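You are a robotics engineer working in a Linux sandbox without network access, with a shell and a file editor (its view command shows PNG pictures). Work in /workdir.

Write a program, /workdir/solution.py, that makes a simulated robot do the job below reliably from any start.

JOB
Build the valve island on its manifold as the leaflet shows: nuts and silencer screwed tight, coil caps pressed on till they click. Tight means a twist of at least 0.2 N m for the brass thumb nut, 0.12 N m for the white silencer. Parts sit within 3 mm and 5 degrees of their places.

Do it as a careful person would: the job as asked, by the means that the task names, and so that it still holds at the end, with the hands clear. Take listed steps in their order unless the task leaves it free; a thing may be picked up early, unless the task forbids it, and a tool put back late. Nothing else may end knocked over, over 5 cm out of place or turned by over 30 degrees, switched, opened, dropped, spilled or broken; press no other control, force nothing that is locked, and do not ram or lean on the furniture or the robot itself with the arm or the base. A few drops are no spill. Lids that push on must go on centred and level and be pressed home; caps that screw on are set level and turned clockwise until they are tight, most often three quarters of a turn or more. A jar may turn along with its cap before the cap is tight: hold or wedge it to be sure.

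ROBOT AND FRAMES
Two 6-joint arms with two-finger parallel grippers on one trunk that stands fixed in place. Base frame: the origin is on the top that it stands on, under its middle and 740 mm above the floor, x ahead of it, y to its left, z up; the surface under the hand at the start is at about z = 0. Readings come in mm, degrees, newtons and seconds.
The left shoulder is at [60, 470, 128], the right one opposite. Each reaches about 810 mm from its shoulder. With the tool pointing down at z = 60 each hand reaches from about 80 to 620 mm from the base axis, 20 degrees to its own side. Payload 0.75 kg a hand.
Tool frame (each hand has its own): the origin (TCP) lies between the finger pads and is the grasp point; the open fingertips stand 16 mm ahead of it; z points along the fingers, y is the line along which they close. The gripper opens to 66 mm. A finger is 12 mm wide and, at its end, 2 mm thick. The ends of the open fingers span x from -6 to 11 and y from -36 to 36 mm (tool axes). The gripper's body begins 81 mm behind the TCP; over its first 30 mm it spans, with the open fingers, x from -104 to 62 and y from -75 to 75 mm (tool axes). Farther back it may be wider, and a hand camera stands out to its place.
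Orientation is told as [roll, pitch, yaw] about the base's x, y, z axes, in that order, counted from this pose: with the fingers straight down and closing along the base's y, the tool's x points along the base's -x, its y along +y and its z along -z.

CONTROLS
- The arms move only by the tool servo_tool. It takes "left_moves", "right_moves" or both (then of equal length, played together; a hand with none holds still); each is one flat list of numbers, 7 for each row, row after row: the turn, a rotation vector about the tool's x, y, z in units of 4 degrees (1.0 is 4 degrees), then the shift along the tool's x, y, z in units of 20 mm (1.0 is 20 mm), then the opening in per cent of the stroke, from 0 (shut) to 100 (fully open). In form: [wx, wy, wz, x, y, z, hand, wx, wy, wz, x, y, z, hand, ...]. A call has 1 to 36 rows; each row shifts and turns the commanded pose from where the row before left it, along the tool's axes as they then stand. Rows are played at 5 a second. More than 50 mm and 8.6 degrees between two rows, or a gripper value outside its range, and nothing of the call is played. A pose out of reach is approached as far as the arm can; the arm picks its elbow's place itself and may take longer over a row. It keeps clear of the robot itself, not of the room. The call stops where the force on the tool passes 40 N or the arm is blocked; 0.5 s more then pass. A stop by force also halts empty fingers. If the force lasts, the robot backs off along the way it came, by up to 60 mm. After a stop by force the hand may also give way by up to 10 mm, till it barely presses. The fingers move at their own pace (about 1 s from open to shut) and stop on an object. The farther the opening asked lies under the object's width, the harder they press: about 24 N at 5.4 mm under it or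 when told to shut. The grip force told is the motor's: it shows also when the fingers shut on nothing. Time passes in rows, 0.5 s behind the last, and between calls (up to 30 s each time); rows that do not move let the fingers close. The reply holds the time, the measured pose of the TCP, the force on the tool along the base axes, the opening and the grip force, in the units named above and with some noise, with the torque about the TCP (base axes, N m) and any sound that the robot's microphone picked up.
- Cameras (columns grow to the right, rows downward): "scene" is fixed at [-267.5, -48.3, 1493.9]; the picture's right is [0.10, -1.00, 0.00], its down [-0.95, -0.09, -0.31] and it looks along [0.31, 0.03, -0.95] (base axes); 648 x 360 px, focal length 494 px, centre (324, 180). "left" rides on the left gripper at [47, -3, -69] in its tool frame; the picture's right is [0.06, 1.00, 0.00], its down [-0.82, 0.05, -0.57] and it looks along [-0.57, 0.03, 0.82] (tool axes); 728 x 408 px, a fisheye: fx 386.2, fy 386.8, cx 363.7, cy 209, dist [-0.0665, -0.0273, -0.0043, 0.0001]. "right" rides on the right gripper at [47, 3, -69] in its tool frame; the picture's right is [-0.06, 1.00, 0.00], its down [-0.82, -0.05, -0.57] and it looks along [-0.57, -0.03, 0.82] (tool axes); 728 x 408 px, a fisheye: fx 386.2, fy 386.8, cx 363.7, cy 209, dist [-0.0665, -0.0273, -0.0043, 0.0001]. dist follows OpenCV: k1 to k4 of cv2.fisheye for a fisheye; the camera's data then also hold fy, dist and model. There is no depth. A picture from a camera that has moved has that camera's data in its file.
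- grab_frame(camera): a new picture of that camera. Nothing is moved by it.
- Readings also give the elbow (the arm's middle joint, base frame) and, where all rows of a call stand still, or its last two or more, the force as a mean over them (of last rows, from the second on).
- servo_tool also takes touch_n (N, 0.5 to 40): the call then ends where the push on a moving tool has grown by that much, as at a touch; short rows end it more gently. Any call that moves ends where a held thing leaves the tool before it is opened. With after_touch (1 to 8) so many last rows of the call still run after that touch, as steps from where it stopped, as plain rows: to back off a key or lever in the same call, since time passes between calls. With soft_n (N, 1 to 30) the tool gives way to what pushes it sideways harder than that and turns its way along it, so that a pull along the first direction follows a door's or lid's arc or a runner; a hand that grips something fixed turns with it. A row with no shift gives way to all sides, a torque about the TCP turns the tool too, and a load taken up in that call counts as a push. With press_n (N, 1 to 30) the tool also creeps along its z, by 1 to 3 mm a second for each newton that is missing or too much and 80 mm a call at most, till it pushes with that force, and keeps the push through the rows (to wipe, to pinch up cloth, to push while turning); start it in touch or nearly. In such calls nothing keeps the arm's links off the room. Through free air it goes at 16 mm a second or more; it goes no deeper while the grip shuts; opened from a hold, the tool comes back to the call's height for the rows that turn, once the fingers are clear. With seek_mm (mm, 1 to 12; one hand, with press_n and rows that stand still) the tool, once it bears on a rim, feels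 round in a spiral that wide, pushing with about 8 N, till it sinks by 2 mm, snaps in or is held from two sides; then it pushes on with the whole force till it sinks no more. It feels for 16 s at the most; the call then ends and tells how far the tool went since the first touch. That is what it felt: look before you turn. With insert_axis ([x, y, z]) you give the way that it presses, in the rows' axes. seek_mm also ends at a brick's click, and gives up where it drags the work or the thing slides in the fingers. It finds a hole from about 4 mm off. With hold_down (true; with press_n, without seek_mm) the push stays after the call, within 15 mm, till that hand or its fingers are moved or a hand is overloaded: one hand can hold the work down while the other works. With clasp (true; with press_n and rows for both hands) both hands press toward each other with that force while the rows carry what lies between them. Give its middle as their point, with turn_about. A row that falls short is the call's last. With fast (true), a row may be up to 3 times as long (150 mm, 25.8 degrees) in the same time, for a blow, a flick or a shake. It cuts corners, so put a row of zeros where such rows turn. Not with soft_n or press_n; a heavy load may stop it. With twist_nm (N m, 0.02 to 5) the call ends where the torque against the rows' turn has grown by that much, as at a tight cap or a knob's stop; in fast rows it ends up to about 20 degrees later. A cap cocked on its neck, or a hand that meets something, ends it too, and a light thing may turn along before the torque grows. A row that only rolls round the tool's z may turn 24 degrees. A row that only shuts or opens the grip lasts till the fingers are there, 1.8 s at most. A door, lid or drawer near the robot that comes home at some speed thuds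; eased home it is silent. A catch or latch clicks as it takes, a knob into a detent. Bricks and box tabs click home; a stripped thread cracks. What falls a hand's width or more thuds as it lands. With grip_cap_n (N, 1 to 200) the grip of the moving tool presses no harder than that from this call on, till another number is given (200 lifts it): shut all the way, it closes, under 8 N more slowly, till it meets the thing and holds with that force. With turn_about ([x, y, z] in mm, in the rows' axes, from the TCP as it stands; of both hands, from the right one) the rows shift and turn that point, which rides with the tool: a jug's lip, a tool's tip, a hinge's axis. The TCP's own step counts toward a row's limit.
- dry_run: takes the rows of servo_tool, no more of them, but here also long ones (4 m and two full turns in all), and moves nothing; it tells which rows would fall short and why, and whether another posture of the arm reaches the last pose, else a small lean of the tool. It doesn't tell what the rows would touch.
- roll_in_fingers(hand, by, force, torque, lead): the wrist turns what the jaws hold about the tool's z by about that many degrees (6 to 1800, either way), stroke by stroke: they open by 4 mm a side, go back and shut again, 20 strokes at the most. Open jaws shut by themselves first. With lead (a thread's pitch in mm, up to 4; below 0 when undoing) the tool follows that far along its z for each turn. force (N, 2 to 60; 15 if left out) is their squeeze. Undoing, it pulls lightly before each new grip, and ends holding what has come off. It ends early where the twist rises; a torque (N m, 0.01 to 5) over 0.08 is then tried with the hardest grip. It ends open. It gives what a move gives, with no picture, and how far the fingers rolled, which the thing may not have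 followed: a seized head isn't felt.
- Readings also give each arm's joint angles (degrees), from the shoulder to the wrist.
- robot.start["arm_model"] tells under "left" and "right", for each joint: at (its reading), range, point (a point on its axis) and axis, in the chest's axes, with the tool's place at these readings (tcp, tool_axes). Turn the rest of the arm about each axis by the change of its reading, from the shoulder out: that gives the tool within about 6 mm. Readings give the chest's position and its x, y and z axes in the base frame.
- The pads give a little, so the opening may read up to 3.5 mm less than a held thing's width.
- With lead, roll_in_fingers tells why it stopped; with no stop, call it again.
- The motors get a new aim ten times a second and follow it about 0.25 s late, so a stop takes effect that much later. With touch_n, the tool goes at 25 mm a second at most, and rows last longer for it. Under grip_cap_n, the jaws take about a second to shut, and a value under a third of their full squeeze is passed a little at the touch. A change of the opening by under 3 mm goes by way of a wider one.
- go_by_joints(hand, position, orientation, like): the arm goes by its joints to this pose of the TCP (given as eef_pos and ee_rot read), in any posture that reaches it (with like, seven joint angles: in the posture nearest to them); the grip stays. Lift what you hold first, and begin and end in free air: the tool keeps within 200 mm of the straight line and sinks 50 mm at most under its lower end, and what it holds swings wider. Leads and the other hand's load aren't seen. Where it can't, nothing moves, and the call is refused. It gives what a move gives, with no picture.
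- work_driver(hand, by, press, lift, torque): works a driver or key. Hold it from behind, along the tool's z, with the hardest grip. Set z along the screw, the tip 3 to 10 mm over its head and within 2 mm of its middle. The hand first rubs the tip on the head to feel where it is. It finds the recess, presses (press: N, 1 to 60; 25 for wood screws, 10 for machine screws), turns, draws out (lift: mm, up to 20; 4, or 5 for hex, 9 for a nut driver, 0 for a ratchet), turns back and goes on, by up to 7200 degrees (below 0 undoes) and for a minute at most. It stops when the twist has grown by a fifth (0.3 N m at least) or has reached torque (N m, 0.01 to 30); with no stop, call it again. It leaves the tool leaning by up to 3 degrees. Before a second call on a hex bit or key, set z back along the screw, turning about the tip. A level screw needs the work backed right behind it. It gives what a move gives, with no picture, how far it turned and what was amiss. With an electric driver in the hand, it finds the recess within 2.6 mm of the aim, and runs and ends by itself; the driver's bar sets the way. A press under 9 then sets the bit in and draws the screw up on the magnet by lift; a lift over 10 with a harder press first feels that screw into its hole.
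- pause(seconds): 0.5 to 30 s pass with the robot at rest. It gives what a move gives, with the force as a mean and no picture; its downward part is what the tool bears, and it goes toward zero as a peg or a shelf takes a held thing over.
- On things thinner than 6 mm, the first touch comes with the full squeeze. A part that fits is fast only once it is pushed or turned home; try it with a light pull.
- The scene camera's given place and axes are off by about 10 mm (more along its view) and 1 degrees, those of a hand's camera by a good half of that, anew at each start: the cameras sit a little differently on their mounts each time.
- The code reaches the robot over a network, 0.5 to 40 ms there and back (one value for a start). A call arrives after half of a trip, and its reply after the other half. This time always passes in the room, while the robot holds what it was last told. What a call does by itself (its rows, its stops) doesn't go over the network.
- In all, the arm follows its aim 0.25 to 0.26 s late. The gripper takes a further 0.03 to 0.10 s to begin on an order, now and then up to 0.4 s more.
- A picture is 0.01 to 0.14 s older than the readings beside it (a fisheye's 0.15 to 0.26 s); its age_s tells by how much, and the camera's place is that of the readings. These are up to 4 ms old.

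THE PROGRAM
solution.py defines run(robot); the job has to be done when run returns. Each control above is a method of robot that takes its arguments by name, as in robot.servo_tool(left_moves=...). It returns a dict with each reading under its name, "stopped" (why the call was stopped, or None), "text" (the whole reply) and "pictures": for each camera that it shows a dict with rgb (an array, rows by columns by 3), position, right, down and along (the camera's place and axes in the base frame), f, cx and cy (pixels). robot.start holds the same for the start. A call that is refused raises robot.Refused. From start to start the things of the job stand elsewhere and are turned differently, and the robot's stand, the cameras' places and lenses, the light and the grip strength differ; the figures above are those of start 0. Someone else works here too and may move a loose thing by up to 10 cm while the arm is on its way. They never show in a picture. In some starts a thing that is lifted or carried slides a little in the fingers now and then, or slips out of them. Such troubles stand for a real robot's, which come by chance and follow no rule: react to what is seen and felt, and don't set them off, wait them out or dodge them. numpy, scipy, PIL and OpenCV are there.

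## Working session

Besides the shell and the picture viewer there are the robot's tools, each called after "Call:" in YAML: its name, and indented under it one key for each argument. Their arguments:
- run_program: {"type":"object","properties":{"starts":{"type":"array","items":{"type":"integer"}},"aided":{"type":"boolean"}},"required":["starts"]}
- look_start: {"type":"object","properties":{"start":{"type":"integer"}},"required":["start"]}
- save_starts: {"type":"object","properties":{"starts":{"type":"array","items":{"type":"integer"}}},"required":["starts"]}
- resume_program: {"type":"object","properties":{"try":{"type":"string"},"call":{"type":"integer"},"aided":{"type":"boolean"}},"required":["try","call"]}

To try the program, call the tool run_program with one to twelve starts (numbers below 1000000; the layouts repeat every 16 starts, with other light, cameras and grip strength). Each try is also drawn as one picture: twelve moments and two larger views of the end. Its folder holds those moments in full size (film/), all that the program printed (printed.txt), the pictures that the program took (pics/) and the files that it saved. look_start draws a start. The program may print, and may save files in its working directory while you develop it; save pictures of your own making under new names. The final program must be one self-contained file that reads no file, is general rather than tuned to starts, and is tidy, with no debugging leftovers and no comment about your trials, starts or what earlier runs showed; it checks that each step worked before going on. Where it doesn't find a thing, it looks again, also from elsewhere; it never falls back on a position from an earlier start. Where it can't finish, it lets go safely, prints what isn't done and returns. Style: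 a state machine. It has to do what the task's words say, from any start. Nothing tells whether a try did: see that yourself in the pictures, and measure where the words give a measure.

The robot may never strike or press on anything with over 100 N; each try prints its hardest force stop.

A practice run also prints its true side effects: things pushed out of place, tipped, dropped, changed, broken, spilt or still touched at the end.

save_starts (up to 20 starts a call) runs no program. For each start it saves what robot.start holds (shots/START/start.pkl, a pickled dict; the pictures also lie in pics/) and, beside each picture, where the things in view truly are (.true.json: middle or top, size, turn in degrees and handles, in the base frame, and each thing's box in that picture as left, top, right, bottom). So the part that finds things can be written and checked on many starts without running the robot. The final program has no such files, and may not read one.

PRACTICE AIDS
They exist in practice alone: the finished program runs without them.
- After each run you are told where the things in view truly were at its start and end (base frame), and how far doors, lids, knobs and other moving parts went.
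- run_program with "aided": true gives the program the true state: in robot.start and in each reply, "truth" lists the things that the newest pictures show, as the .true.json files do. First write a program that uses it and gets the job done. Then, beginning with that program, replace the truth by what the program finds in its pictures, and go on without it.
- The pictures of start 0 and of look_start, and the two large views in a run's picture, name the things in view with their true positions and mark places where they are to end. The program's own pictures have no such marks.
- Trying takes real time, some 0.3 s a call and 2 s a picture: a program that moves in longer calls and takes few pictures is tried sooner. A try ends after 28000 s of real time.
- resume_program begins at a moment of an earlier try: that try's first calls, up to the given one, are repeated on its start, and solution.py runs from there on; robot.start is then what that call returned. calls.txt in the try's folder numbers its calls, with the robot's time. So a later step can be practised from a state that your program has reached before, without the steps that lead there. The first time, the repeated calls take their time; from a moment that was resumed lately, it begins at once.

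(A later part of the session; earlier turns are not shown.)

```bash
cd /workdir && wc -l src/*.py && ls runs | tail -30
```

```text
  141 src/a_geometry.py
  324 src/b_shapes.py
  356 src/c_vision.py
  148 src/d_arm.py
  183 src/e_plan.py
  464 src/f_job.py
 1616 total
004_start2
005_start0
005_start13
005_start7
006_start0
006_start1
006_start10
006_start11
006_start2
006_start3
006_start4
006_start5
006_start6
006_start7
006_start8
006_start9
007_start0
007_start1
008_start3
009_start1
010_start1
011_start1
012_start1
013_start1
014_start1
014_start2
014_start5
014_start6
015_start1
016_start2
```

```bash
cd /workdir && cat src/f_job.py
```

```text
from e_plan import *


# -------------------------------------------------------------------------------------------------- the job

# Poses of the right tool in the base frame (x, y, z, yaw and pitch in degrees); the left one's are mirrored.
PARK = (270, -410, 270, 0, 10)
FINGER_VIEW = (250, -250, 220, 0, 25)
FIRST_VIEWS = [(300, -120, 240, 15, 10), (240, -110, 290, 30, 10), (300, -220, 280, 80, 15), (220, -140, 330, 10, 10)]
SURVEY_VIEWS = [(220, -140, 340, -90, 30), (300, -420, 300, -90, 30), (340, -380, 300, -30, 15),
                (300, -300, 300, 60, 15), (300, -300, 300, 120, 15), (240, -110, 290, 30, 10)]


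class Job:
    """The state machine: each state is a method that returns the next one."""

    PATIENCE = 60  # How many states one step of the leaflet may take.

    def __init__(self, robot):
        self.robot = robot
        self.arms = [Arm(robot, side) for side in SHOULDERS]
        self.steps, self.parts, self.fixed, self.bare = leaflet_steps(), [], [], BareTable()
        self.shunned = {kind: [] for kind in KINDS}
        self.arm, self.part, self.grasp, self.grip, self.spot, self.seat = None, None, None, None, None, None
        self.effort, self.surveys, self.calibrated = 0, 0, False

    def run(self, state):
        while state and self.effort < self.PATIENCE:
            self.effort += 1
            try:
                state = state()
            except (Trouble, self.robot.Refused) as trouble:
                print(f"Trouble: {trouble}")
                state = self.recover
        self.finish()

    # -- moving and looking

    def things(self, *but):
        return self.fixed + [(part.kind.shape, part.pose) for part in self.parts if part not in but]

    def holds(self):
        return self.grip is not None and self.arm.opening == 0 and abs(self.arm.width - self.part.kind.width) < 4

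    def view_pose(self, arm, view):
        x, y, z, yaw, pitch = view
        sign = -1 if arm.side == "left" else 1
        return arm.calibration.base @ tool_pose((x, sign * y, z), sign * yaw * DEG, pitch * DEG)

    def use(self, arm):
        """Makes this the working arm, with the other one out of its way."""
        if self.arm not in (None, arm):
            self.travel(self.view_pose(self.arm, PARK))
        self.arm = arm

    def travel(self, goal):
        """Goes to the goal: low and slowly with a part, else over all parts and with the fingers opened on the way."""
        arm = self.arm
        if not arm.aim_known:
            arm.name_aim()
        if self.grip is None:
            poses = route(arm, goal, hand_points(Arm.STROKE)[::2], self.things(), floor=80, step=30)
            arm.follow(straight_way(arm.meant, poses[0], 15))
            arm.opening, rise = Arm.STROKE, []
        else:
            points = np.r_[hand_points(self.part.kind.width)[::2], apply(inverse(self.grip), self.part.kind.points)]
            poses = route(arm, goal, points, self.things(self.part), floor=24, step=18)
            rise = straight_way(arm.meant, poses[0], 12)
        arm.follow(rise + poses[1:] + straight_way(poses[-1], goal, 15), learn=0.5)

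    def free_for_hand(self, pose):
        return self.arm.reaches(pose) and clearance(apply(pose, hand_points(Arm.STROKE)), self.things()) > 14

    def gaze(self, point, yaw, pitch, distance):
        """The tool's pose that has this point between the open fingers in the picture."""
        pose = tool_pose((0, 0, 0), yaw, pitch)
        return shift(*point - apply(pose @ self.arm.calibration.mount, (0, 0.2 * distance, distance))) @ pose

    def look_at(self, point, distance, yaws):
        """A list with a picture of the point, taken along the first of these yaws that the arm can manage."""
        for yaw, pitch, farther in itertools.product(yaws, (0, -15, 15, -30), (0, 50, -30)):
            pose = self.gaze(point, yaw, pitch * DEG, distance + farther)
            if self.free_for_hand(pose) and self.arm.headroom(pose) > 10:
                self.travel(pose)
                return [self.arm.look()]
        return []

    # -- getting to know the arms and the table

    def calibrate(self):
        for arm in self.arms:
            self.use(arm)
            self.travel(self.view_pose(arm, PARK))
        for arm in self.arms:
            self.use(arm)
            self.fixed = [(ROBOT, arm.calibration.base)]
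            self.find_fingers()
            self.find_world()
            self.travel(self.view_pose(arm, PARK))
            self.arm = None
        self.fixed = [(ROBOT, self.arms[0].calibration.base), (MANIFOLD, np.eye(4)), self.fixed[2]]
        self.calibrated = True
        return self.survey

    def find_fingers(self):
        arm = self.arm
        for view in (FINGER_VIEW, *SURVEY_VIEWS):
            self.travel(self.view_pose(arm, view))
            shots = []
            for opening in (23, Arm.STROKE):
                arm.grip(opening)
                arm.look()
                shots.append((arm.data, arm.width))
            if arm.calibration.see_fingers(shots):
                return
        raise Trouble(f"the {arm.side} camera does not show the fingers")

    def find_world(self):
        arm, calibration = self.arm, self.arm.calibration
        for view in FIRST_VIEWS:
            self.travel(self.view_pose(arm, view))
            picture = arm.look()
            found = find_manifold(picture)
            if found.support > 0.7:
                break
        else:
            raise Trouble("the manifold was not found")
        calibration.see_manifold(arm.data, picture, found)
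        self.fixed = [(ROBOT, calibration.base), (MANIFOLD, np.eye(4)), (LEAFLET, shift(x=120) @ LEAFLET_LEAN)]
        sign = 1 if arm.side == "left" else -1
        for yaw, pitch, distance in ((70, 0, 225), (0, 5, 195), (-60, 10, 215), (20, -15, 200), (120, 15, 215)):
            views = (self.gaze(np.array([0, sign * y, DECK]), -sign * yaw * DEG, pitch * DEG, distance) for y in range(40, 140, 10))
            goal = next((pose for pose in views if arm.reaches(shift(z=15) @ pose) and self.free_for_hand(pose)), None)
            if goal is not None:
                self.travel(goal)
                self.see_manifold(arm.look(), 20)
        if len(calibration.sightings) < 4:
            raise Trouble(f"the {arm.side} arm could not be calibrated")

    def see_manifold(self, picture, slack):
        views, offsets = [(picture, MANIFOLD)], steps(slack, 2)
        start = scan(views, [turn(2, yaw * DEG) for yaw in steps(4, 2)], grid(offsets, offsets, [0]), 2, every=3)[0][1]
        found = fit(views, start, spread(3, 15), reaches=(12, 10, 8, 6, 4, 3, 2, 2))
        if found.support > 0.65:
            self.arm.calibration.see_manifold(self.arm.data, picture, found)

    def survey(self):
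        """Looks over the whole table, each time from other places, for the parts that are not known."""
        pictures, aside = [], np.array([25, -20, -15, 20, 0]) * (0, 1, -1)[self.surveys % 3]
        self.surveys += 1
        for arm in self.arms[::-1]:
            self.use(arm)
            shots = []
            for view in SURVEY_VIEWS:
                if arm.reaches(self.view_pose(arm, view + aside)):
                    self.travel(self.view_pose(arm, view + aside))
                    shots.append(arm.look())
            table = grid(np.arange(-400, 130, 20), steps(560, 20), [0])
            arm.calibration.grey = np.median(np.concatenate(
                [colours[seen] * shot.grey for shot in shots for colours, seen in [shot.colours(table)]]), axis=0)
            for shot in shots:
                shot.grey = arm.calibration.grey
                self.bare.add(shot)
            pictures += shots
        self.fixed[2] = LEAFLET, find_leaflet(pictures)[0]
        for kind in KINDS:
            count = kind.count - sum(part.kind is kind for part in self.parts)
            self.parts += find_parts(pictures, kind, count, self.things(), self.shunned[kind]) if count else []
        return self.survey if self.surveys == 1 and len(self.parts) < len(self.steps) else self.choose

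    # -- one part after another

    def choose(self):
        """Picks the part for the next step and a way to take it; it goes by way of the table if it must."""
        if not self.steps:
            return None
        kind, seat = self.steps[0]
        candidates, options = [part for part in self.parts if part.kind is kind and not part.mounted], []
        if not candidates:
            self.effort += 10
            return self.survey
        for part in candidates:
            things = self.things(part)
            for grasp in grasps(self.arms, part, things):
                direct = fits_directly(grasp, kind, seat, things)
                options.append((grasp.score + 20 * direct + 3 * (part is self.part) - apart(part.pose, seat) / 200,
                                part, grasp, direct))
        for _, part, grasp, direct in sorted(options, key=lambda option: -option[0])[:8] or self.blockers(candidates):
            spot = None if direct else self.relay_spot(part, grasp.arm, grasp.grip)
            if direct or spot is not None:
                self.part, self.grasp, self.spot, self.seat = part, grasp, spot, None
                return self.approach
        self.part = candidates[self.effort % len(candidates)]
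        raise Trouble(f"no {kind.name} can be taken")

    def blockers(self, candidates):
        """Options to move another loose part that keeps the fingers from one of these."""
        for part, other in itertools.product(candidates, self.parts):
            if not other.mounted and other.kind is not part.kind and apart(part.pose, other.pose) < 200:
                if grasps(self.arms, part, self.things(part, other)):
                    yield from ((0, other, grasp, False) for grasp in grasps(self.arms, other, self.things(other))[:4])

    def relay_spot(self, part, arm, grip):
        """A free place on the table where this arm can put the part, and from where it can go to its seat."""
        kind, things = part.kind, self.things(part)
        seat = next(seat for each, seat in self.steps if each is kind)
        taker = min(self.arms, key=lambda each: each.radius(seat[:3, 3]))
        places = grid(np.arange(-330, 120, 8), steps(500, 8), [0])
        far = np.maximum(arm.radius(places), taker.radius(places))
        ways = np.linalg.norm(places - seat[:3, 3], axis=1) + np.linalg.norm(places - part.pose[:3, 3], axis=1)
        places = places[np.argsort(np.maximum(far, 500) + 0.1 * ways)[:(far < 600).sum()]]
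        outline, tries = grid(steps(kind.length / 2 + 3, 3), steps(kind.width / 2 + 9, 3), [0]), 0
        for place, yaw in itertools.product(places[self.bare.at(places)], np.arange(0, 360, 30) * DEG):
            pose = shift(*place) @ turn(2, yaw)
            if (self.bare.at(apply(pose, outline)).all() and room_to_put(arm, kind, pose @ grip, things, 60) > 5
                    and clearance(apply(pose, kind.points), things) > 15):
                if any(grasp.score > 3 and fits_directly(grasp, kind, seat, things)
                       for grasp in grasps([taker], Part(kind, pose), things, pitches=())):
                    return pose
                tries += 1
                if tries > 60:
                    return None
        return None

    def approach(self):
        """Looks at the part and its neighbours from just above."""
        part, grasp, kind = self.part, self.grasp, self.part.kind
        self.use(grasp.arm)
        tool, pictures = standing(part.pose) @ grasp.grip, []
        part.tried.append(tool)
        if kind is BAR:
            hole = min(apply(part.pose, [(-STUD_Y, 0, 8), (STUD_Y, 0, 8)]), key=self.arm.radius)
            pictures = self.look_at(hole, 160, heading(tool @ DOWN) + np.array([0, 40, -40, 90, -90]) * DEG)
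        views = (shift(z=lift) @ tool @ shift(x=back) for lift in range(45, 160, 10) for back in (20, 10, 0))
        goal = next(filter(self.free_for_hand, views), None)
        if goal is None:
            raise Trouble(f"there is no view of the {kind.name}")
        self.travel(goal)
        pictures.append(self.arm.look())
        found = identify(pictures, kind, part.pose, self.things(part))
        if found.support < 0.5:
            return self.search
        part.pose = found.pose
        for other in self.parts:
            if other is not part and not other.mounted and other.kind is not BAR and apart(other.pose, part.pose) < 70:
                found = examine(pictures, other.kind, other.pose, self.things(other))
                other.pose = found.pose if found.support > 0.65 and found.points > 60 else other.pose
        self.bare.add(pictures[-1])
        new = standing(part.pose) @ grasp.grip
        if (apart(new, tool) < 15 and new[:3, 0] @ tool[:3, 0] > np.cos(15 * DEG) and self.arm.reaches(new)
                and finger_room(kind, new, self.things(part))[0] > 0.8):
            return self.pick
        part.tried.pop()
        return self.choose

    def pick(self):
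        arm, part, kind = self.arm, self.part, self.part.kind
        tool = standing(part.pose) @ self.grasp.grip
        over = standing(part.pose) @ shift(z=kind.top - kind.hold + 5) @ self.grasp.grip
        arm.opening = finger_room(kind, tool, self.things(part))[1]
        arm.glide(shift(z=arm.meant[2, 3] - over[2, 3]) @ over, 12)
        arm.land(over, 1.2, tries=3)
        arm.glide(tool, 4)
        if arm.pose[2, 3] - tool[2, 3] > 7:
            raise Trouble(f"the fingers cannot get down beside the {kind.name}")
        arm.grip(0, rows=4, aim=arm.relaxed(), grip_cap_n=200)
        # The fingers centre and straighten the part; only its place along and up them is left as it was.
        off = to_vector(inverse(arm.pose) @ part.pose @ self.grasp.grip) * (0, 1, 0, 1, 0, 1)
        self.grip = self.grasp.grip @ inverse(from_vector(off))
        if not self.holds():
            raise Trouble(f"the fingers missed the {kind.name}")
        part.tried.clear()
        arm.lift(25)
        return self.mount if self.spot is None else self.put_down

    def see_held(self, picture):
        """Finds how the part sits in the fingers, where it may have slid or tipped."""
        if not self.holds():
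            raise Trouble(f"the {self.part.kind.name} has left the fingers")
        kind, tool = self.part.kind, picture.pose @ inverse(self.arm.calibration.mount)
        views, pose, pads = [(picture, kind.shape)], tool @ inverse(self.grip), tool @ shift(4, 0, 12)
        tipped = [pads @ turn(1, angle * DEG) @ inverse(pads) @ pose for angle in steps(10, 2 if kind is BAR else 5)]
        starts = scan(views, tipped, grid(steps(7, 0.7), [0], steps(7, 0.7)) @ tool[:3, :3].T, 2.5, every=3)
        fits = [fit(views, start, spread(0.6, 1.5), reaches=(6, 4, 3, 2, 2)) for start in (pose, starts[0][1], starts[1][1])]
        found = max(fits, key=lambda each: each.support + 0.06 * (each is fits[0]))
        self.grip = inverse(found.pose) @ tool
        return found

    def see_island(self, picture, others):
        island = Group([(MANIFOLD, np.eye(4))] + [(part.kind.shape, part.pose) for part in self.parts if part.mounted])
        return fit([(picture, island)], np.eye(4), spread(0.1, (0.6, 0.6, 0.3)), others, reaches=(5, 4, 3, 2, 2))

    def let_go(self):
        arm = self.arm
        self.part.pose, self.grip = standing(arm.pose @ inverse(self.grip)), None
        arm.play([arm.relaxed()])
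        arm.grip(self.part.kind.width + 8)

    def back_off(self):
        self.arm.lift(self.part.kind.top - self.part.kind.hold + 12)

    def put_down(self):
        arm = self.arm
        self.travel(shift(z=25) @ self.spot @ self.grip)
        self.see_held(arm.look())
        arm.glide(shift(z=-1.5) @ self.spot @ self.grip, 4)
        self.let_go()
        self.part.pose[2, 3] = self.spot[2, 3]
        self.back_off()
        return self.choose

    def aim_at_seat(self):
        """Looks at the held part and the island; returns the tool's pose that puts the part on its seat."""
        picture = self.arm.look()
        held = self.see_held(picture)
        return self.see_island(picture, [(self.part.kind.shape, held.pose)]).pose @ self.seat @ self.grip

    def mount(self):
        """Lowers the held part onto its seat in stages, and feels for the way in where it meets a rim."""
        arm, part, kind = self.arm, self.part, self.part.kind
        self.seat = best_seat(arm, kind, self.grip, self.steps[0][1], self.things(part))[1]
        self.travel(shift(z=kind.entry + 15) @ self.seat @ self.grip)
        arm.sounds = ""
        for _ in range(3):
            goal = self.aim_at_seat()
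            arm.land(shift(z=kind.entry + 2.5) @ goal, 0.7)
            for height in [*np.arange(kind.entry - 4.5, 0, -8), -2]:
                arm.glide(shift(z=height) @ goal, 3.6)
                if arm.pose[2, 3] - goal[2, 3] - height > 3.5:
                    break
            if arm.pose[2, 3] - goal[2, 3] > kind.short + 2.5:
                goal = self.aim_at_seat()
                if arm.pose[2, 3] - goal[2, 3] > kind.short + 2.5 and apart(arm.pose, goal) < 3:
                    arm.seek()
            if arm.pose[2, 3] - goal[2, 3] <= kind.short + 2.5:
                break
            arm.lift(goal[2, 3] + kind.entry + 12 - arm.meant[2, 3])
        else:
            raise Trouble(f"the {kind.name} does not go on")
        if kind is CAP and "snap" not in arm.sounds:
            arm.glide(shift(z=goal[2, 3] - 7 - arm.meant[2, 3]) @ arm.meant, 2)
        part.fast = kind is CAP and "snap" in arm.sounds
        self.let_go()
        if kind.twist:
            return self.screw
        self.back_off()
        return self.check

    def screw(self):
        """Turns the part down stroke by stroke, till the wrist feels well over the twist that makes it tight."""
        arm, part, kind = self.arm, self.part, self.part.kind
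        upright = turning_pose(arm, kind, shift(z=1) @ self.seat)
        arm.opening = kind.width + 9
        arm.glide(upright @ turn(2, arm.goal[5]), 3)
        for _ in range(14):
            arm.roll_to(-145 * DEG)
            arm.grip(0, grip_cap_n=kind.squeeze)
            if abs(arm.width - kind.width) > 4:
                raise Trouble(f"the fingers missed the {kind.name}")
            arm.roll_to(105 * DEG)
            twists = [arm.twist]
            while max(twists[-3:]) > 0.1 and max(twists) < 1.25 * kind.twist + 0.06 and arm.goal[5] < 155 * DEG:
                arm.roll_to(arm.goal[5] + 3 * DEG)
                twists.append(arm.twist)
            arm.grip(kind.width + 9)
            if max(twists) > kind.twist + 0.06:
                part.fast = True
                break
        self.effort += 10
        self.back_off()
        return self.check

    def press(self):
        """Pushes on a cap's top with the shut fingers."""
        arm = self.arm
        top = shift(*self.seat[:3, 3] + CAP.top * UP - arm.meant[:3, 3]) @ arm.meant @ shift(-4, 0, -16)
        arm.glide(shift(z=14) @ top)
        arm.grip(0, grip_cap_n=200)
        arm.land(shift(z=8) @ top, 1.0)
        arm.glide(shift(z=-7) @ top, 2)
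        self.part.fast = arm.reply[arm.side + "_force"][2] > 15
        arm.lift(22)
        arm.grip(CAP.width + 8)
        return self.check

    def check(self):
        """Looks whether the part sits on its seat."""
        part, kind, seat = self.part, self.part.kind, self.seat
        picture, others = self.arm.look(), self.things(part)
        island, views = self.see_island(picture, [(kind.shape, seat)]).pose, [(picture, kind.shape)]
        start = scan(views, [island @ seat], grid(steps(3, 0.75), steps(3, 0.75), steps(8, 0.75)), 2, others)[0][1]
        fits = [fit(views, pose, spread(1, 1), others) for pose in (island @ seat, start)]
        found = max(fits, key=lambda each: each.support + 0.05 * (each is fits[0]))
        pose = inverse(island) @ found.pose
        off = to_vector(inverse(seat) @ pose)
        if found.support > 0.4 and np.hypot(*off[3:5]) < 2.4 and np.linalg.norm(off[:3]) < 4 * DEG:
            if kind.twist and not part.fast:
                return self.screw
            if kind is CAP and (not part.fast or off[5] > 2.4):
                return self.press
            if abs(off[5]) < 2.4:
                part.pose, part.mounted = shift(*pose[:2, 3], seat[2, 3]) @ turn(2, heading(pose)), True
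                self.steps.pop(0)
                self.part, self.seat, self.effort = None, None, 0
                return self.choose
        print(f"The {kind.name} does not sit on its seat.")
        self.seat = None
        return self.search

    # -- when something has gone wrong

    def search(self):
        """Looks from three sides round the place where the part was last."""
        part, place = self.part, self.part.pose[:3, 3]
        self.use(min(self.arms, key=lambda arm: arm.radius(place)))
        line = np.arctan2(*(place - self.arm.shoulder)[1::-1])
        pictures = [picture for swing in (-75 * DEG, 75 * DEG, 0)
                    for picture in self.look_at(place, 250, line + swing * np.array([1, 0.6, 0.3]))]
        self.parts.remove(part)
        found = identify(pictures, part.kind, part.pose, self.things())
        again = [Part(part.kind, found.pose)] if found.support > 0.55 else find_parts(
            pictures, part.kind, 1, self.things(), near=place)
        if not again:
            self.shunned[part.kind].append(part.pose)
            self.part, self.effort = None, self.effort + 5
            return self.survey
        part.pose = again[0].pose
        self.parts.append(part)
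        return self.choose

    def recover(self):
        """Frees the hand after a trouble, and takes up the work from what can be seen."""
        arm, part = self.arm, self.part
        if self.holds():
            arm.lift(part.kind.entry + 15 if self.seat is not None else 10)
            spot = self.relay_spot(part, arm, self.grip)
            self.spot, self.seat = part.pose if spot is None else spot, None
            return self.put_down
        if self.grip is not None:
            last, self.grip = arm.pose @ inverse(self.grip), None
            part.pose = level(last) if self.seat is not None and apart(last, self.seat) < 5 else shift(z=-last[2, 3]) @ level(last)
        arm.grip(max(arm.width + 8, arm.opening))
        arm.lift(40)
        if not self.calibrated:
            self.effort += 15
            return self.calibrate
        if part is None:
            return self.survey
        return self.check if self.seat is not None and apart(part.pose, self.seat) < 5 else self.search

    def finish(self):
        """Lets go of what is still held, parks the arms and tells what is left."""
        try:
            if self.holds():
                self.recover()()
            self.travel(self.view_pose(self.arm, PARK))
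        except (Trouble, self.robot.Refused) as trouble:
            print(f"Trouble: {trouble}")
        print("Not done: " + ", ".join(kind.name for kind, _ in self.steps) if self.steps else "The valve island is built.")


def run(robot):
    job = Job(robot)
    job.run(job.calibrate)
```

```bash
cd /workdir && cat src/d_arm.py src/e_plan.py
```

```text
from c_vision import *


# ----------------------------------------------------------------------------------------------------- arms

class Trouble(Exception):
    """A step that did not work."""


class Arm:
    """One arm, moved by world poses. Its joints come to rest short of their aims, which is allowed for here."""

    STROKE = 66.0
    FRICTION = np.array([0.1, 0.8, 0.35, 0.12, 0.15, 0.15]) * DEG

    def __init__(self, robot, side):
        self.robot, self.side, self.sounds = robot, side, ""
        mount = inverse(tool_reading(robot.start, side)) @ camera_reading(robot.start["pictures"][side])
        self.calibration = Calibration(side, mount)
        self.read(robot.start)
        self.opening, self.sag = self.STROKE, np.array([0, 1.05, 0.55, 0, -0.1, 0]) * DEG
        self.aim, self.goal, self.ways, self.aim_known = self.q, self.q, np.zeros(6), False

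    def read(self, reply):
        self.reply, self.width = reply, reply[self.side + "_width"]
        self.q = joints_for(self.side, tool_reading(reply, self.side))
        self.sounds += str(reply.get("heard") or "")
        return reply

    @property
    def pose(self):
        return self.calibration.tool(self.q)

    @property
    def meant(self):
        """Where the tool was last sent."""
        return self.calibration.tool(self.goal)

    @property
    def twist(self):
        """The torque that the tool feels against a clockwise turn."""
        return -tool_reading(self.reply, self.side)[:3, 2] @ self.reply[self.side + "_ft_torque"]

    @property
    def shoulder(self):
        return apply(self.calibration.base, SHOULDERS[self.side])

    def reaches(self, pose):
        q = self.calibration.joints(pose)
        return bool(((q > JOINT_RANGE[0]) & (q < JOINT_RANGE[1])).all())

    def radius(self, places):
        return np.linalg.norm((places - self.shoulder)[..., :2], axis=-1)

    def headroom(self, pose):
        """How far the tool can be lifted from this pose before the arm is stretched."""
        wrist = apply(inverse(self.calibration.base) @ pose, (0, 0, -HAND)) - SHOULDERS[self.side]
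        return np.sqrt(max(601 ** 2 - wrist[:2] @ wrist[:2], 0)) - wrist[2]

    def look(self):
        self.data = self.robot.grab_frame(camera=self.side)["pictures"][self.side]
        return self.calibration.picture(self.data, self.width)

    def step(self, before, after):
        return to_vector(inverse(forward(self.side, before)) @ forward(self.side, after))

    def servo(self, moves, **options):
        rows = [[*np.round(move / spread(4, 20), 8), 100 * self.opening / self.STROKE] for move in moves]
        return self.read(self.robot.servo_tool(**{self.side + "_moves": np.ravel(rows).tolist()}, **options))

    def play(self, aims, **options):
        """Sends these joint aims as rows of the tool."""
        moves = []
        for aim in aims:
            sizes = np.linalg.norm(self.step(self.aim, aim).reshape(2, 3), axis=1) / (8 * DEG, 45)
            rolls_only = np.array_equal(aim[:5], self.aim[:5])
            count = 1 + int(abs(aim[5] - self.aim[5]) / (23 * DEG) if rolls_only else sizes.max())
            moves += [self.step(*pair) for pair in itertools.pairwise(np.linspace(self.aim, aim, count + 1))]
            self.aim = aim
        for first in range(0, len(moves), 36):
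            stopped = self.servo(moves[first:first + 36], **options)["stopped"]
            if stopped:
                self.name_aim()
                raise Trouble(stopped)

    def name_aim(self):
        """Sets the aim anew to where the tool rests; a stop or a search leaves it unknown."""
        self.aim, self.goal, self.ways = self.q - self.sag, self.q, np.zeros(6)
        pose = forward(self.side, self.aim) @ DOWN
        try:
            self.read(self.robot.go_by_joints(
                hand=self.side, position=pose[:3, 3].tolist(), like=self.reply[self.side + "_joint angles"],
                orientation=Rotation.from_matrix(pose[:3, :3]).as_euler("xyz", degrees=True).tolist()))
            self.aim_known = True
        except self.robot.Refused:
            self.aim, self.aim_known = self.q, False

    def follow(self, poses, learn=0.0):
        """Goes through these poses, a row each. A move that ends in free air can learn how the joints sag."""
        self.follow_joints([self.calibration.joints(pose) for pose in poses], learn)

    def follow_joints(self, path, learn):
        start, aims = self.goal, [self.aim]
        for q in path:
            moving = np.abs(q - self.goal) > 0.04 * DEG
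            self.ways = np.where(moving, np.sign(q - self.goal), self.ways)
            self.goal = np.where(moving, q, self.goal)
            aims.append(np.where(moving, q - self.sag + self.ways * self.FRICTION, aims[-1]))
        self.play(aims[1:] + aims[-1:])
        self.sag = self.sag + learn * self.aim_known * (self.q - self.goal) * (self.goal != start)

    def glide(self, goal, step=5.0):
        """Goes straight to a pose nearby, by step a row."""
        self.follow(straight_way(self.meant, goal, step))

    def lift(self, height, step=6.0):
        self.glide(shift(z=np.clip(self.headroom(self.meant), 0, height)) @ self.meant, step)

    def land(self, goal, tolerance, tries=4):
        """Comes down on the goal till it is that near sideways; every joint arrives the same way each time."""
        swing, drop = np.array([0.45, 0, 0, -1.0, 0, 1.0]) * DEG, np.clip(self.headroom(goal), 6, 13)
        for _ in range(tries):
            path = [self.calibration.joints(shift(z=share * drop) @ goal) - aside * swing
                    for share, aside in ((1, 1), (1, 1), (0.77, 0.6), (0.54, 0.25), (0.35, 0), (0.15, 0), (0, 0))]
            rows = 1 + int(np.linalg.norm(self.meant[:3, 3] - goal[:3, 3] - drop * UP) / 12)
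            self.follow_joints([*np.linspace(self.goal, path[0], rows + 1)[1:-1], *path], learn=0.6)
            if apart(self.pose, goal) < tolerance:
                return

    def relaxed(self):
        """Returns the aim that takes the load off what the tool touches, and makes it the goal."""
        self.goal, self.ways = self.q, np.zeros(6)
        return self.q - self.sag

    def grip(self, opening, rows=3, aim=None, **options):
        self.opening = float(np.clip(opening, 0, self.STROKE))
        self.play([self.aim if aim is None else aim] * rows, **options)

    def roll_to(self, angle):
        """Turns the last joint alone, and rests there."""
        self.goal = np.r_[self.goal[:5], angle]
        self.play([np.r_[self.aim[:5], angle]] * 3)

    def seek(self):
        """Presses down lightly and feels round for a hole."""
        down = -tool_reading(self.reply, self.side)[2, :3]
        self.servo(np.zeros((4, 6)), press_n=12, seek_mm=4, insert_axis=down.tolist())
        self.name_aim()
from d_arm import *


# ------------------------------------------------------------------------------------------------- planning

@dataclass(eq=False)
class Part:
    kind: Kind
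    pose: np.ndarray
    mounted: bool = False
    fast: bool = False  # Whether it has clicked home or is tight.
    tried: list = field(default_factory=list)  # The tool's poses with which it was not taken.


def find_parts(pictures, kind, count, things, shunned=(), near=None):
    """Up to so many parts of this kind that the pictures show besides the known things and the shunned poses."""
    tried, found = list(shunned), []
    for _, seed in spot_bar(pictures, things)[:6] if kind is BAR else spot(pictures, kind, things, near):
        if len(found) >= count + 8 or sum(each.support > 0.65 for each in found) >= count:
            break
        if any(apart(seed, pose) < 12 for pose in tried) or clearance(apply(seed, [(0, 0, 3)]), things) < 6:
            continue
        tried.append(seed)
        shown = [len(picture.edge_rows(kind.shape, seed, things, 3)) / np.linalg.norm(picture.eye - seed[:3, 3])
                 for picture in pictures]
        views = [pictures[i] for i in np.argsort(shown)[::-1][:3] if shown[i] > 0.4 * max(shown)]
        if views:
            found.append(identify(views, kind, seed, things))
    parts = []
    for each in sorted(found, key=lambda each: -each.support):
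        if each.support > 0.3 and all(apart(each.pose, part.pose) > 0.8 * kind.width for part in parts):
            parts.append(Part(kind, each.pose))
    return parts[:count]


class BareTable:
    """The places of the table that some picture has shown bare."""

    def __init__(self):
        xs, ys = (np.arange(low, high, 3) for low, high in TABLE.T)
        self.points = grid(xs, ys, [0]).reshape(len(xs), len(ys), 3)
        self.bare = np.zeros((len(xs), len(ys)), bool)

    def add(self, picture):
        colours, seen = picture.colours(self.points)
        rough = cv2.morphologyEx(colours.mean(2), cv2.MORPH_GRADIENT, np.ones((3, 3)))
        near = np.linalg.norm(self.points - picture.eye, axis=2) < 520
        even = seen & near & (rough < 0.07) & (np.ptp(colours, axis=2) < 0.07) & (np.abs(colours.mean(2) - 0.95) < 0.3)
        self.bare |= cv2.erode(even.astype(np.uint8), np.ones((5, 5))) > 0

    def at(self, points):
        cells = np.clip(np.round((points[:, :2] - TABLE[0]) / 3).astype(int), 0, np.array(self.bare.shape) - 1)
        return self.bare[tuple(cells.T)]


def around(pose, things, radius=170.0):
    """The things that a hand at this pose might touch."""
    return [(shape, own) for shape, own in things if apart(pose, own) < radius + np.linalg.norm(shape.bounds)]


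def alike(kind, pose):
    """The poses in which the part would stand just as in this one."""
    count = kind.ends or 12
    return [pose @ turn(2, 2 * np.pi * k / count) for k in range(count)]


def lean_and_yaw(tool):
    """Splits the tool's turn into a yaw of the upright tool and the rotation vector that then leans it."""
    axis = np.cross(tool[:3, 2], UP)
    lean = axis * np.arccos(np.clip(-tool[2, 2], -1, 1)) / (np.linalg.norm(axis) + 1e-12)
    return lean, heading(from_vector([*-lean, 0, 0, 0]) @ tool @ DOWN)


def crossing(arm, goal, via, step):
    """The tool's poses on a level way to over the goal, straight but for a bend over via, with the wrist kept in range."""
    (lean, yaw), (last_lean, last_yaw) = lean_and_yaw(arm.meant), lean_and_yaw(goal)
    change = arm.calibration.joints(goal) - arm.goal
    swing = last_yaw - yaw + 2 * np.pi * np.round((change[0] - change[5] - last_yaw + yaw) / (2 * np.pi))
    corners = np.array([arm.meant[:2, 3], *([] if via is None else [via]), goal[:2, 3]])
    along = np.r_[0, np.cumsum(np.linalg.norm(np.diff(corners, axis=0), axis=1) + 1e-6)]
    count = 2 + int(max(along[-1] / step, abs(swing) / (7 * DEG), np.linalg.norm(last_lean - lean) / (4 * DEG)))
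    return [from_vector([*lean + share * (last_lean - lean), *(np.interp(share * along[-1], along, c) for c in corners.T),
                         min(arm.meant[2, 3], goal[2, 3])]) @ turn(2, yaw + share * swing) @ DOWN
            for share in np.linspace(0, 1, count)]


def clear_lift(arm, pose, points, things, floor, margin):
    """How far the pose must be lifted for these points of the tool to clear the things, and the room then left."""
    points, things, most = apply(pose, points), around(pose, things), min(arm.headroom(pose), 330 - pose[2, 3])
    lift = max(0, floor - points[:, 2].min())
    while True:
        lift = min(lift, most)
        room = min(clearance(points + lift * UP, things, margin), points[:, 2].min() + lift - 5)
        if room >= margin or lift == most:
            return lift, room
        lift += max(6, margin - room)


def route(arm, goal, points, things, floor, step, margin=15.0):
    """The poses of a way to the goal that keeps these points of the tool over the floor and clear of the things."""
    best, least = None, np.inf
    for via in (None, *itertools.product((-220, -120, 0), (-340, -200, 0, 200, 340))):
        poses, lifts = crossing(arm, goal, via, step), []
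        cost = step * len(poses) + 60 * (via is not None)
        for pose in poses:
            if cost < least:
                lift, room = clear_lift(arm, pose, points, things, floor, margin)
                cost += step * lift / 100 + 8 * (margin - room) if room > 2 else np.inf
                lifts.append(lift)
        if cost < least:
            for end, pose in ((0, arm.meant), (-1, goal)):
                lifts[end] = max(lifts[end], pose[2, 3] - poses[end][2, 3])
            slopes = 16 * np.abs(np.subtract.outer(range(len(poses)), range(len(poses))))
            poses = [shift(z=min(lift, arm.headroom(pose))) @ pose for lift, pose in zip((lifts - slopes).max(1), poses)]
            if all(map(arm.reaches, poses[1:-1])):
                best, least = poses, cost
    if best is None:
        raise Trouble(f"the {arm.side} arm has no free way")
    return best


@dataclass(eq=False)
class Grasp:
    """An arm and its tool's pose in the part's frame; fitting says whether the part can be fitted when held so."""
    arm: Arm
    grip: np.ndarray
    fitting: bool
    score: float


def standing(pose):
    """The pose without a tilt that is too small to matter."""
    return level(pose) if tilt(pose) < 6 * DEG else pose


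def finger_room(kind, tool, things):
    """The room round the open hand at this pose, and the opening that leaves the most."""
    return max((min(gap / 2, clearance(apply(tool, hand_points(kind.width + gap)), things)), kind.width + gap)
               for gap in (16, 10, 6))


def grasps(arms, part, things, pitches=(0, -15, 15, -30, 30)):
    """The ways to take the part where it stands, best first."""
    kind, found, things = part.kind, [], around(part.pose, things)
    yaws = np.arange(0, 360, 180 if kind.ends else 30) * DEG
    for arm, yaw, pitch, place in itertools.product(arms, yaws, sorted({*pitches, *kind.leans}), kind.places):
        along = shift(x=place) @ turn(2, yaw) if kind.ends else turn(2, yaw) @ shift(x=place)
        grip = shift(z=kind.hold + 4 * abs(np.sin(pitch * DEG))) @ along @ turn(1, pitch * DEG) @ DOWN @ shift(-4, 0, -16)
        tool = standing(part.pose) @ grip
        if arm.reaches(tool) and arm.reaches(shift(z=70) @ tool):
            room = finger_room(kind, tool, things)[0]
            if room > 1:
                cramped = max(0, np.abs(arm.calibration.joints(tool)[5]) / DEG - 135) / 10
                failed = sum(max(0, tool[:3, 0] @ other[:3, 0]) ** 4 for other in part.tried)
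                score = min(room, 6) - abs(pitch) / 4 - abs(place) / 8 - cramped - 3 * failed
                found.append(Grasp(arm, grip, pitch in kind.leans, score))
    return sorted(found, key=lambda grasp: -grasp.score)


def room_to_put(arm, kind, tool, things, above):
    """How much room the opened hand has at this pose; below zero if it cannot come down there from above."""
    if not (arm.reaches(tool) and arm.reaches(shift(z=above) @ tool)):
        return -1.0
    return clearance(apply(shift(z=4) @ tool, hand_points(kind.width + 8)), things, 8)


def turning_pose(arm, kind, seat):
    """The upright pose on a round part's axis with the last joint at zero."""
    pose = tool_pose(seat[:3, 3] + (kind.hold + 16) * UP)
    return pose @ turn(2, -arm.calibration.joints(pose)[5])


def best_seat(arm, kind, grip, seat, things):
    """Of the ways round that the part may sit, the one that suits this grip best: (room, pose)."""
    if kind.twist and not arm.reaches(shift(z=40) @ turning_pose(arm, kind, seat)):
        return -1.0, seat
    things = around(seat, things)
    options = [(room_to_put(arm, kind, pose @ grip, things, kind.entry + 17), pose) for pose in alike(kind, seat)]
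    return max(options, key=lambda option: option[0] + np.cos(heading(option[1] @ grip @ DOWN)))


def fits_directly(grasp, kind, seat, things):
    return grasp.fitting and best_seat(grasp.arm, kind, grasp.grip, seat, things)[0] > 1
```

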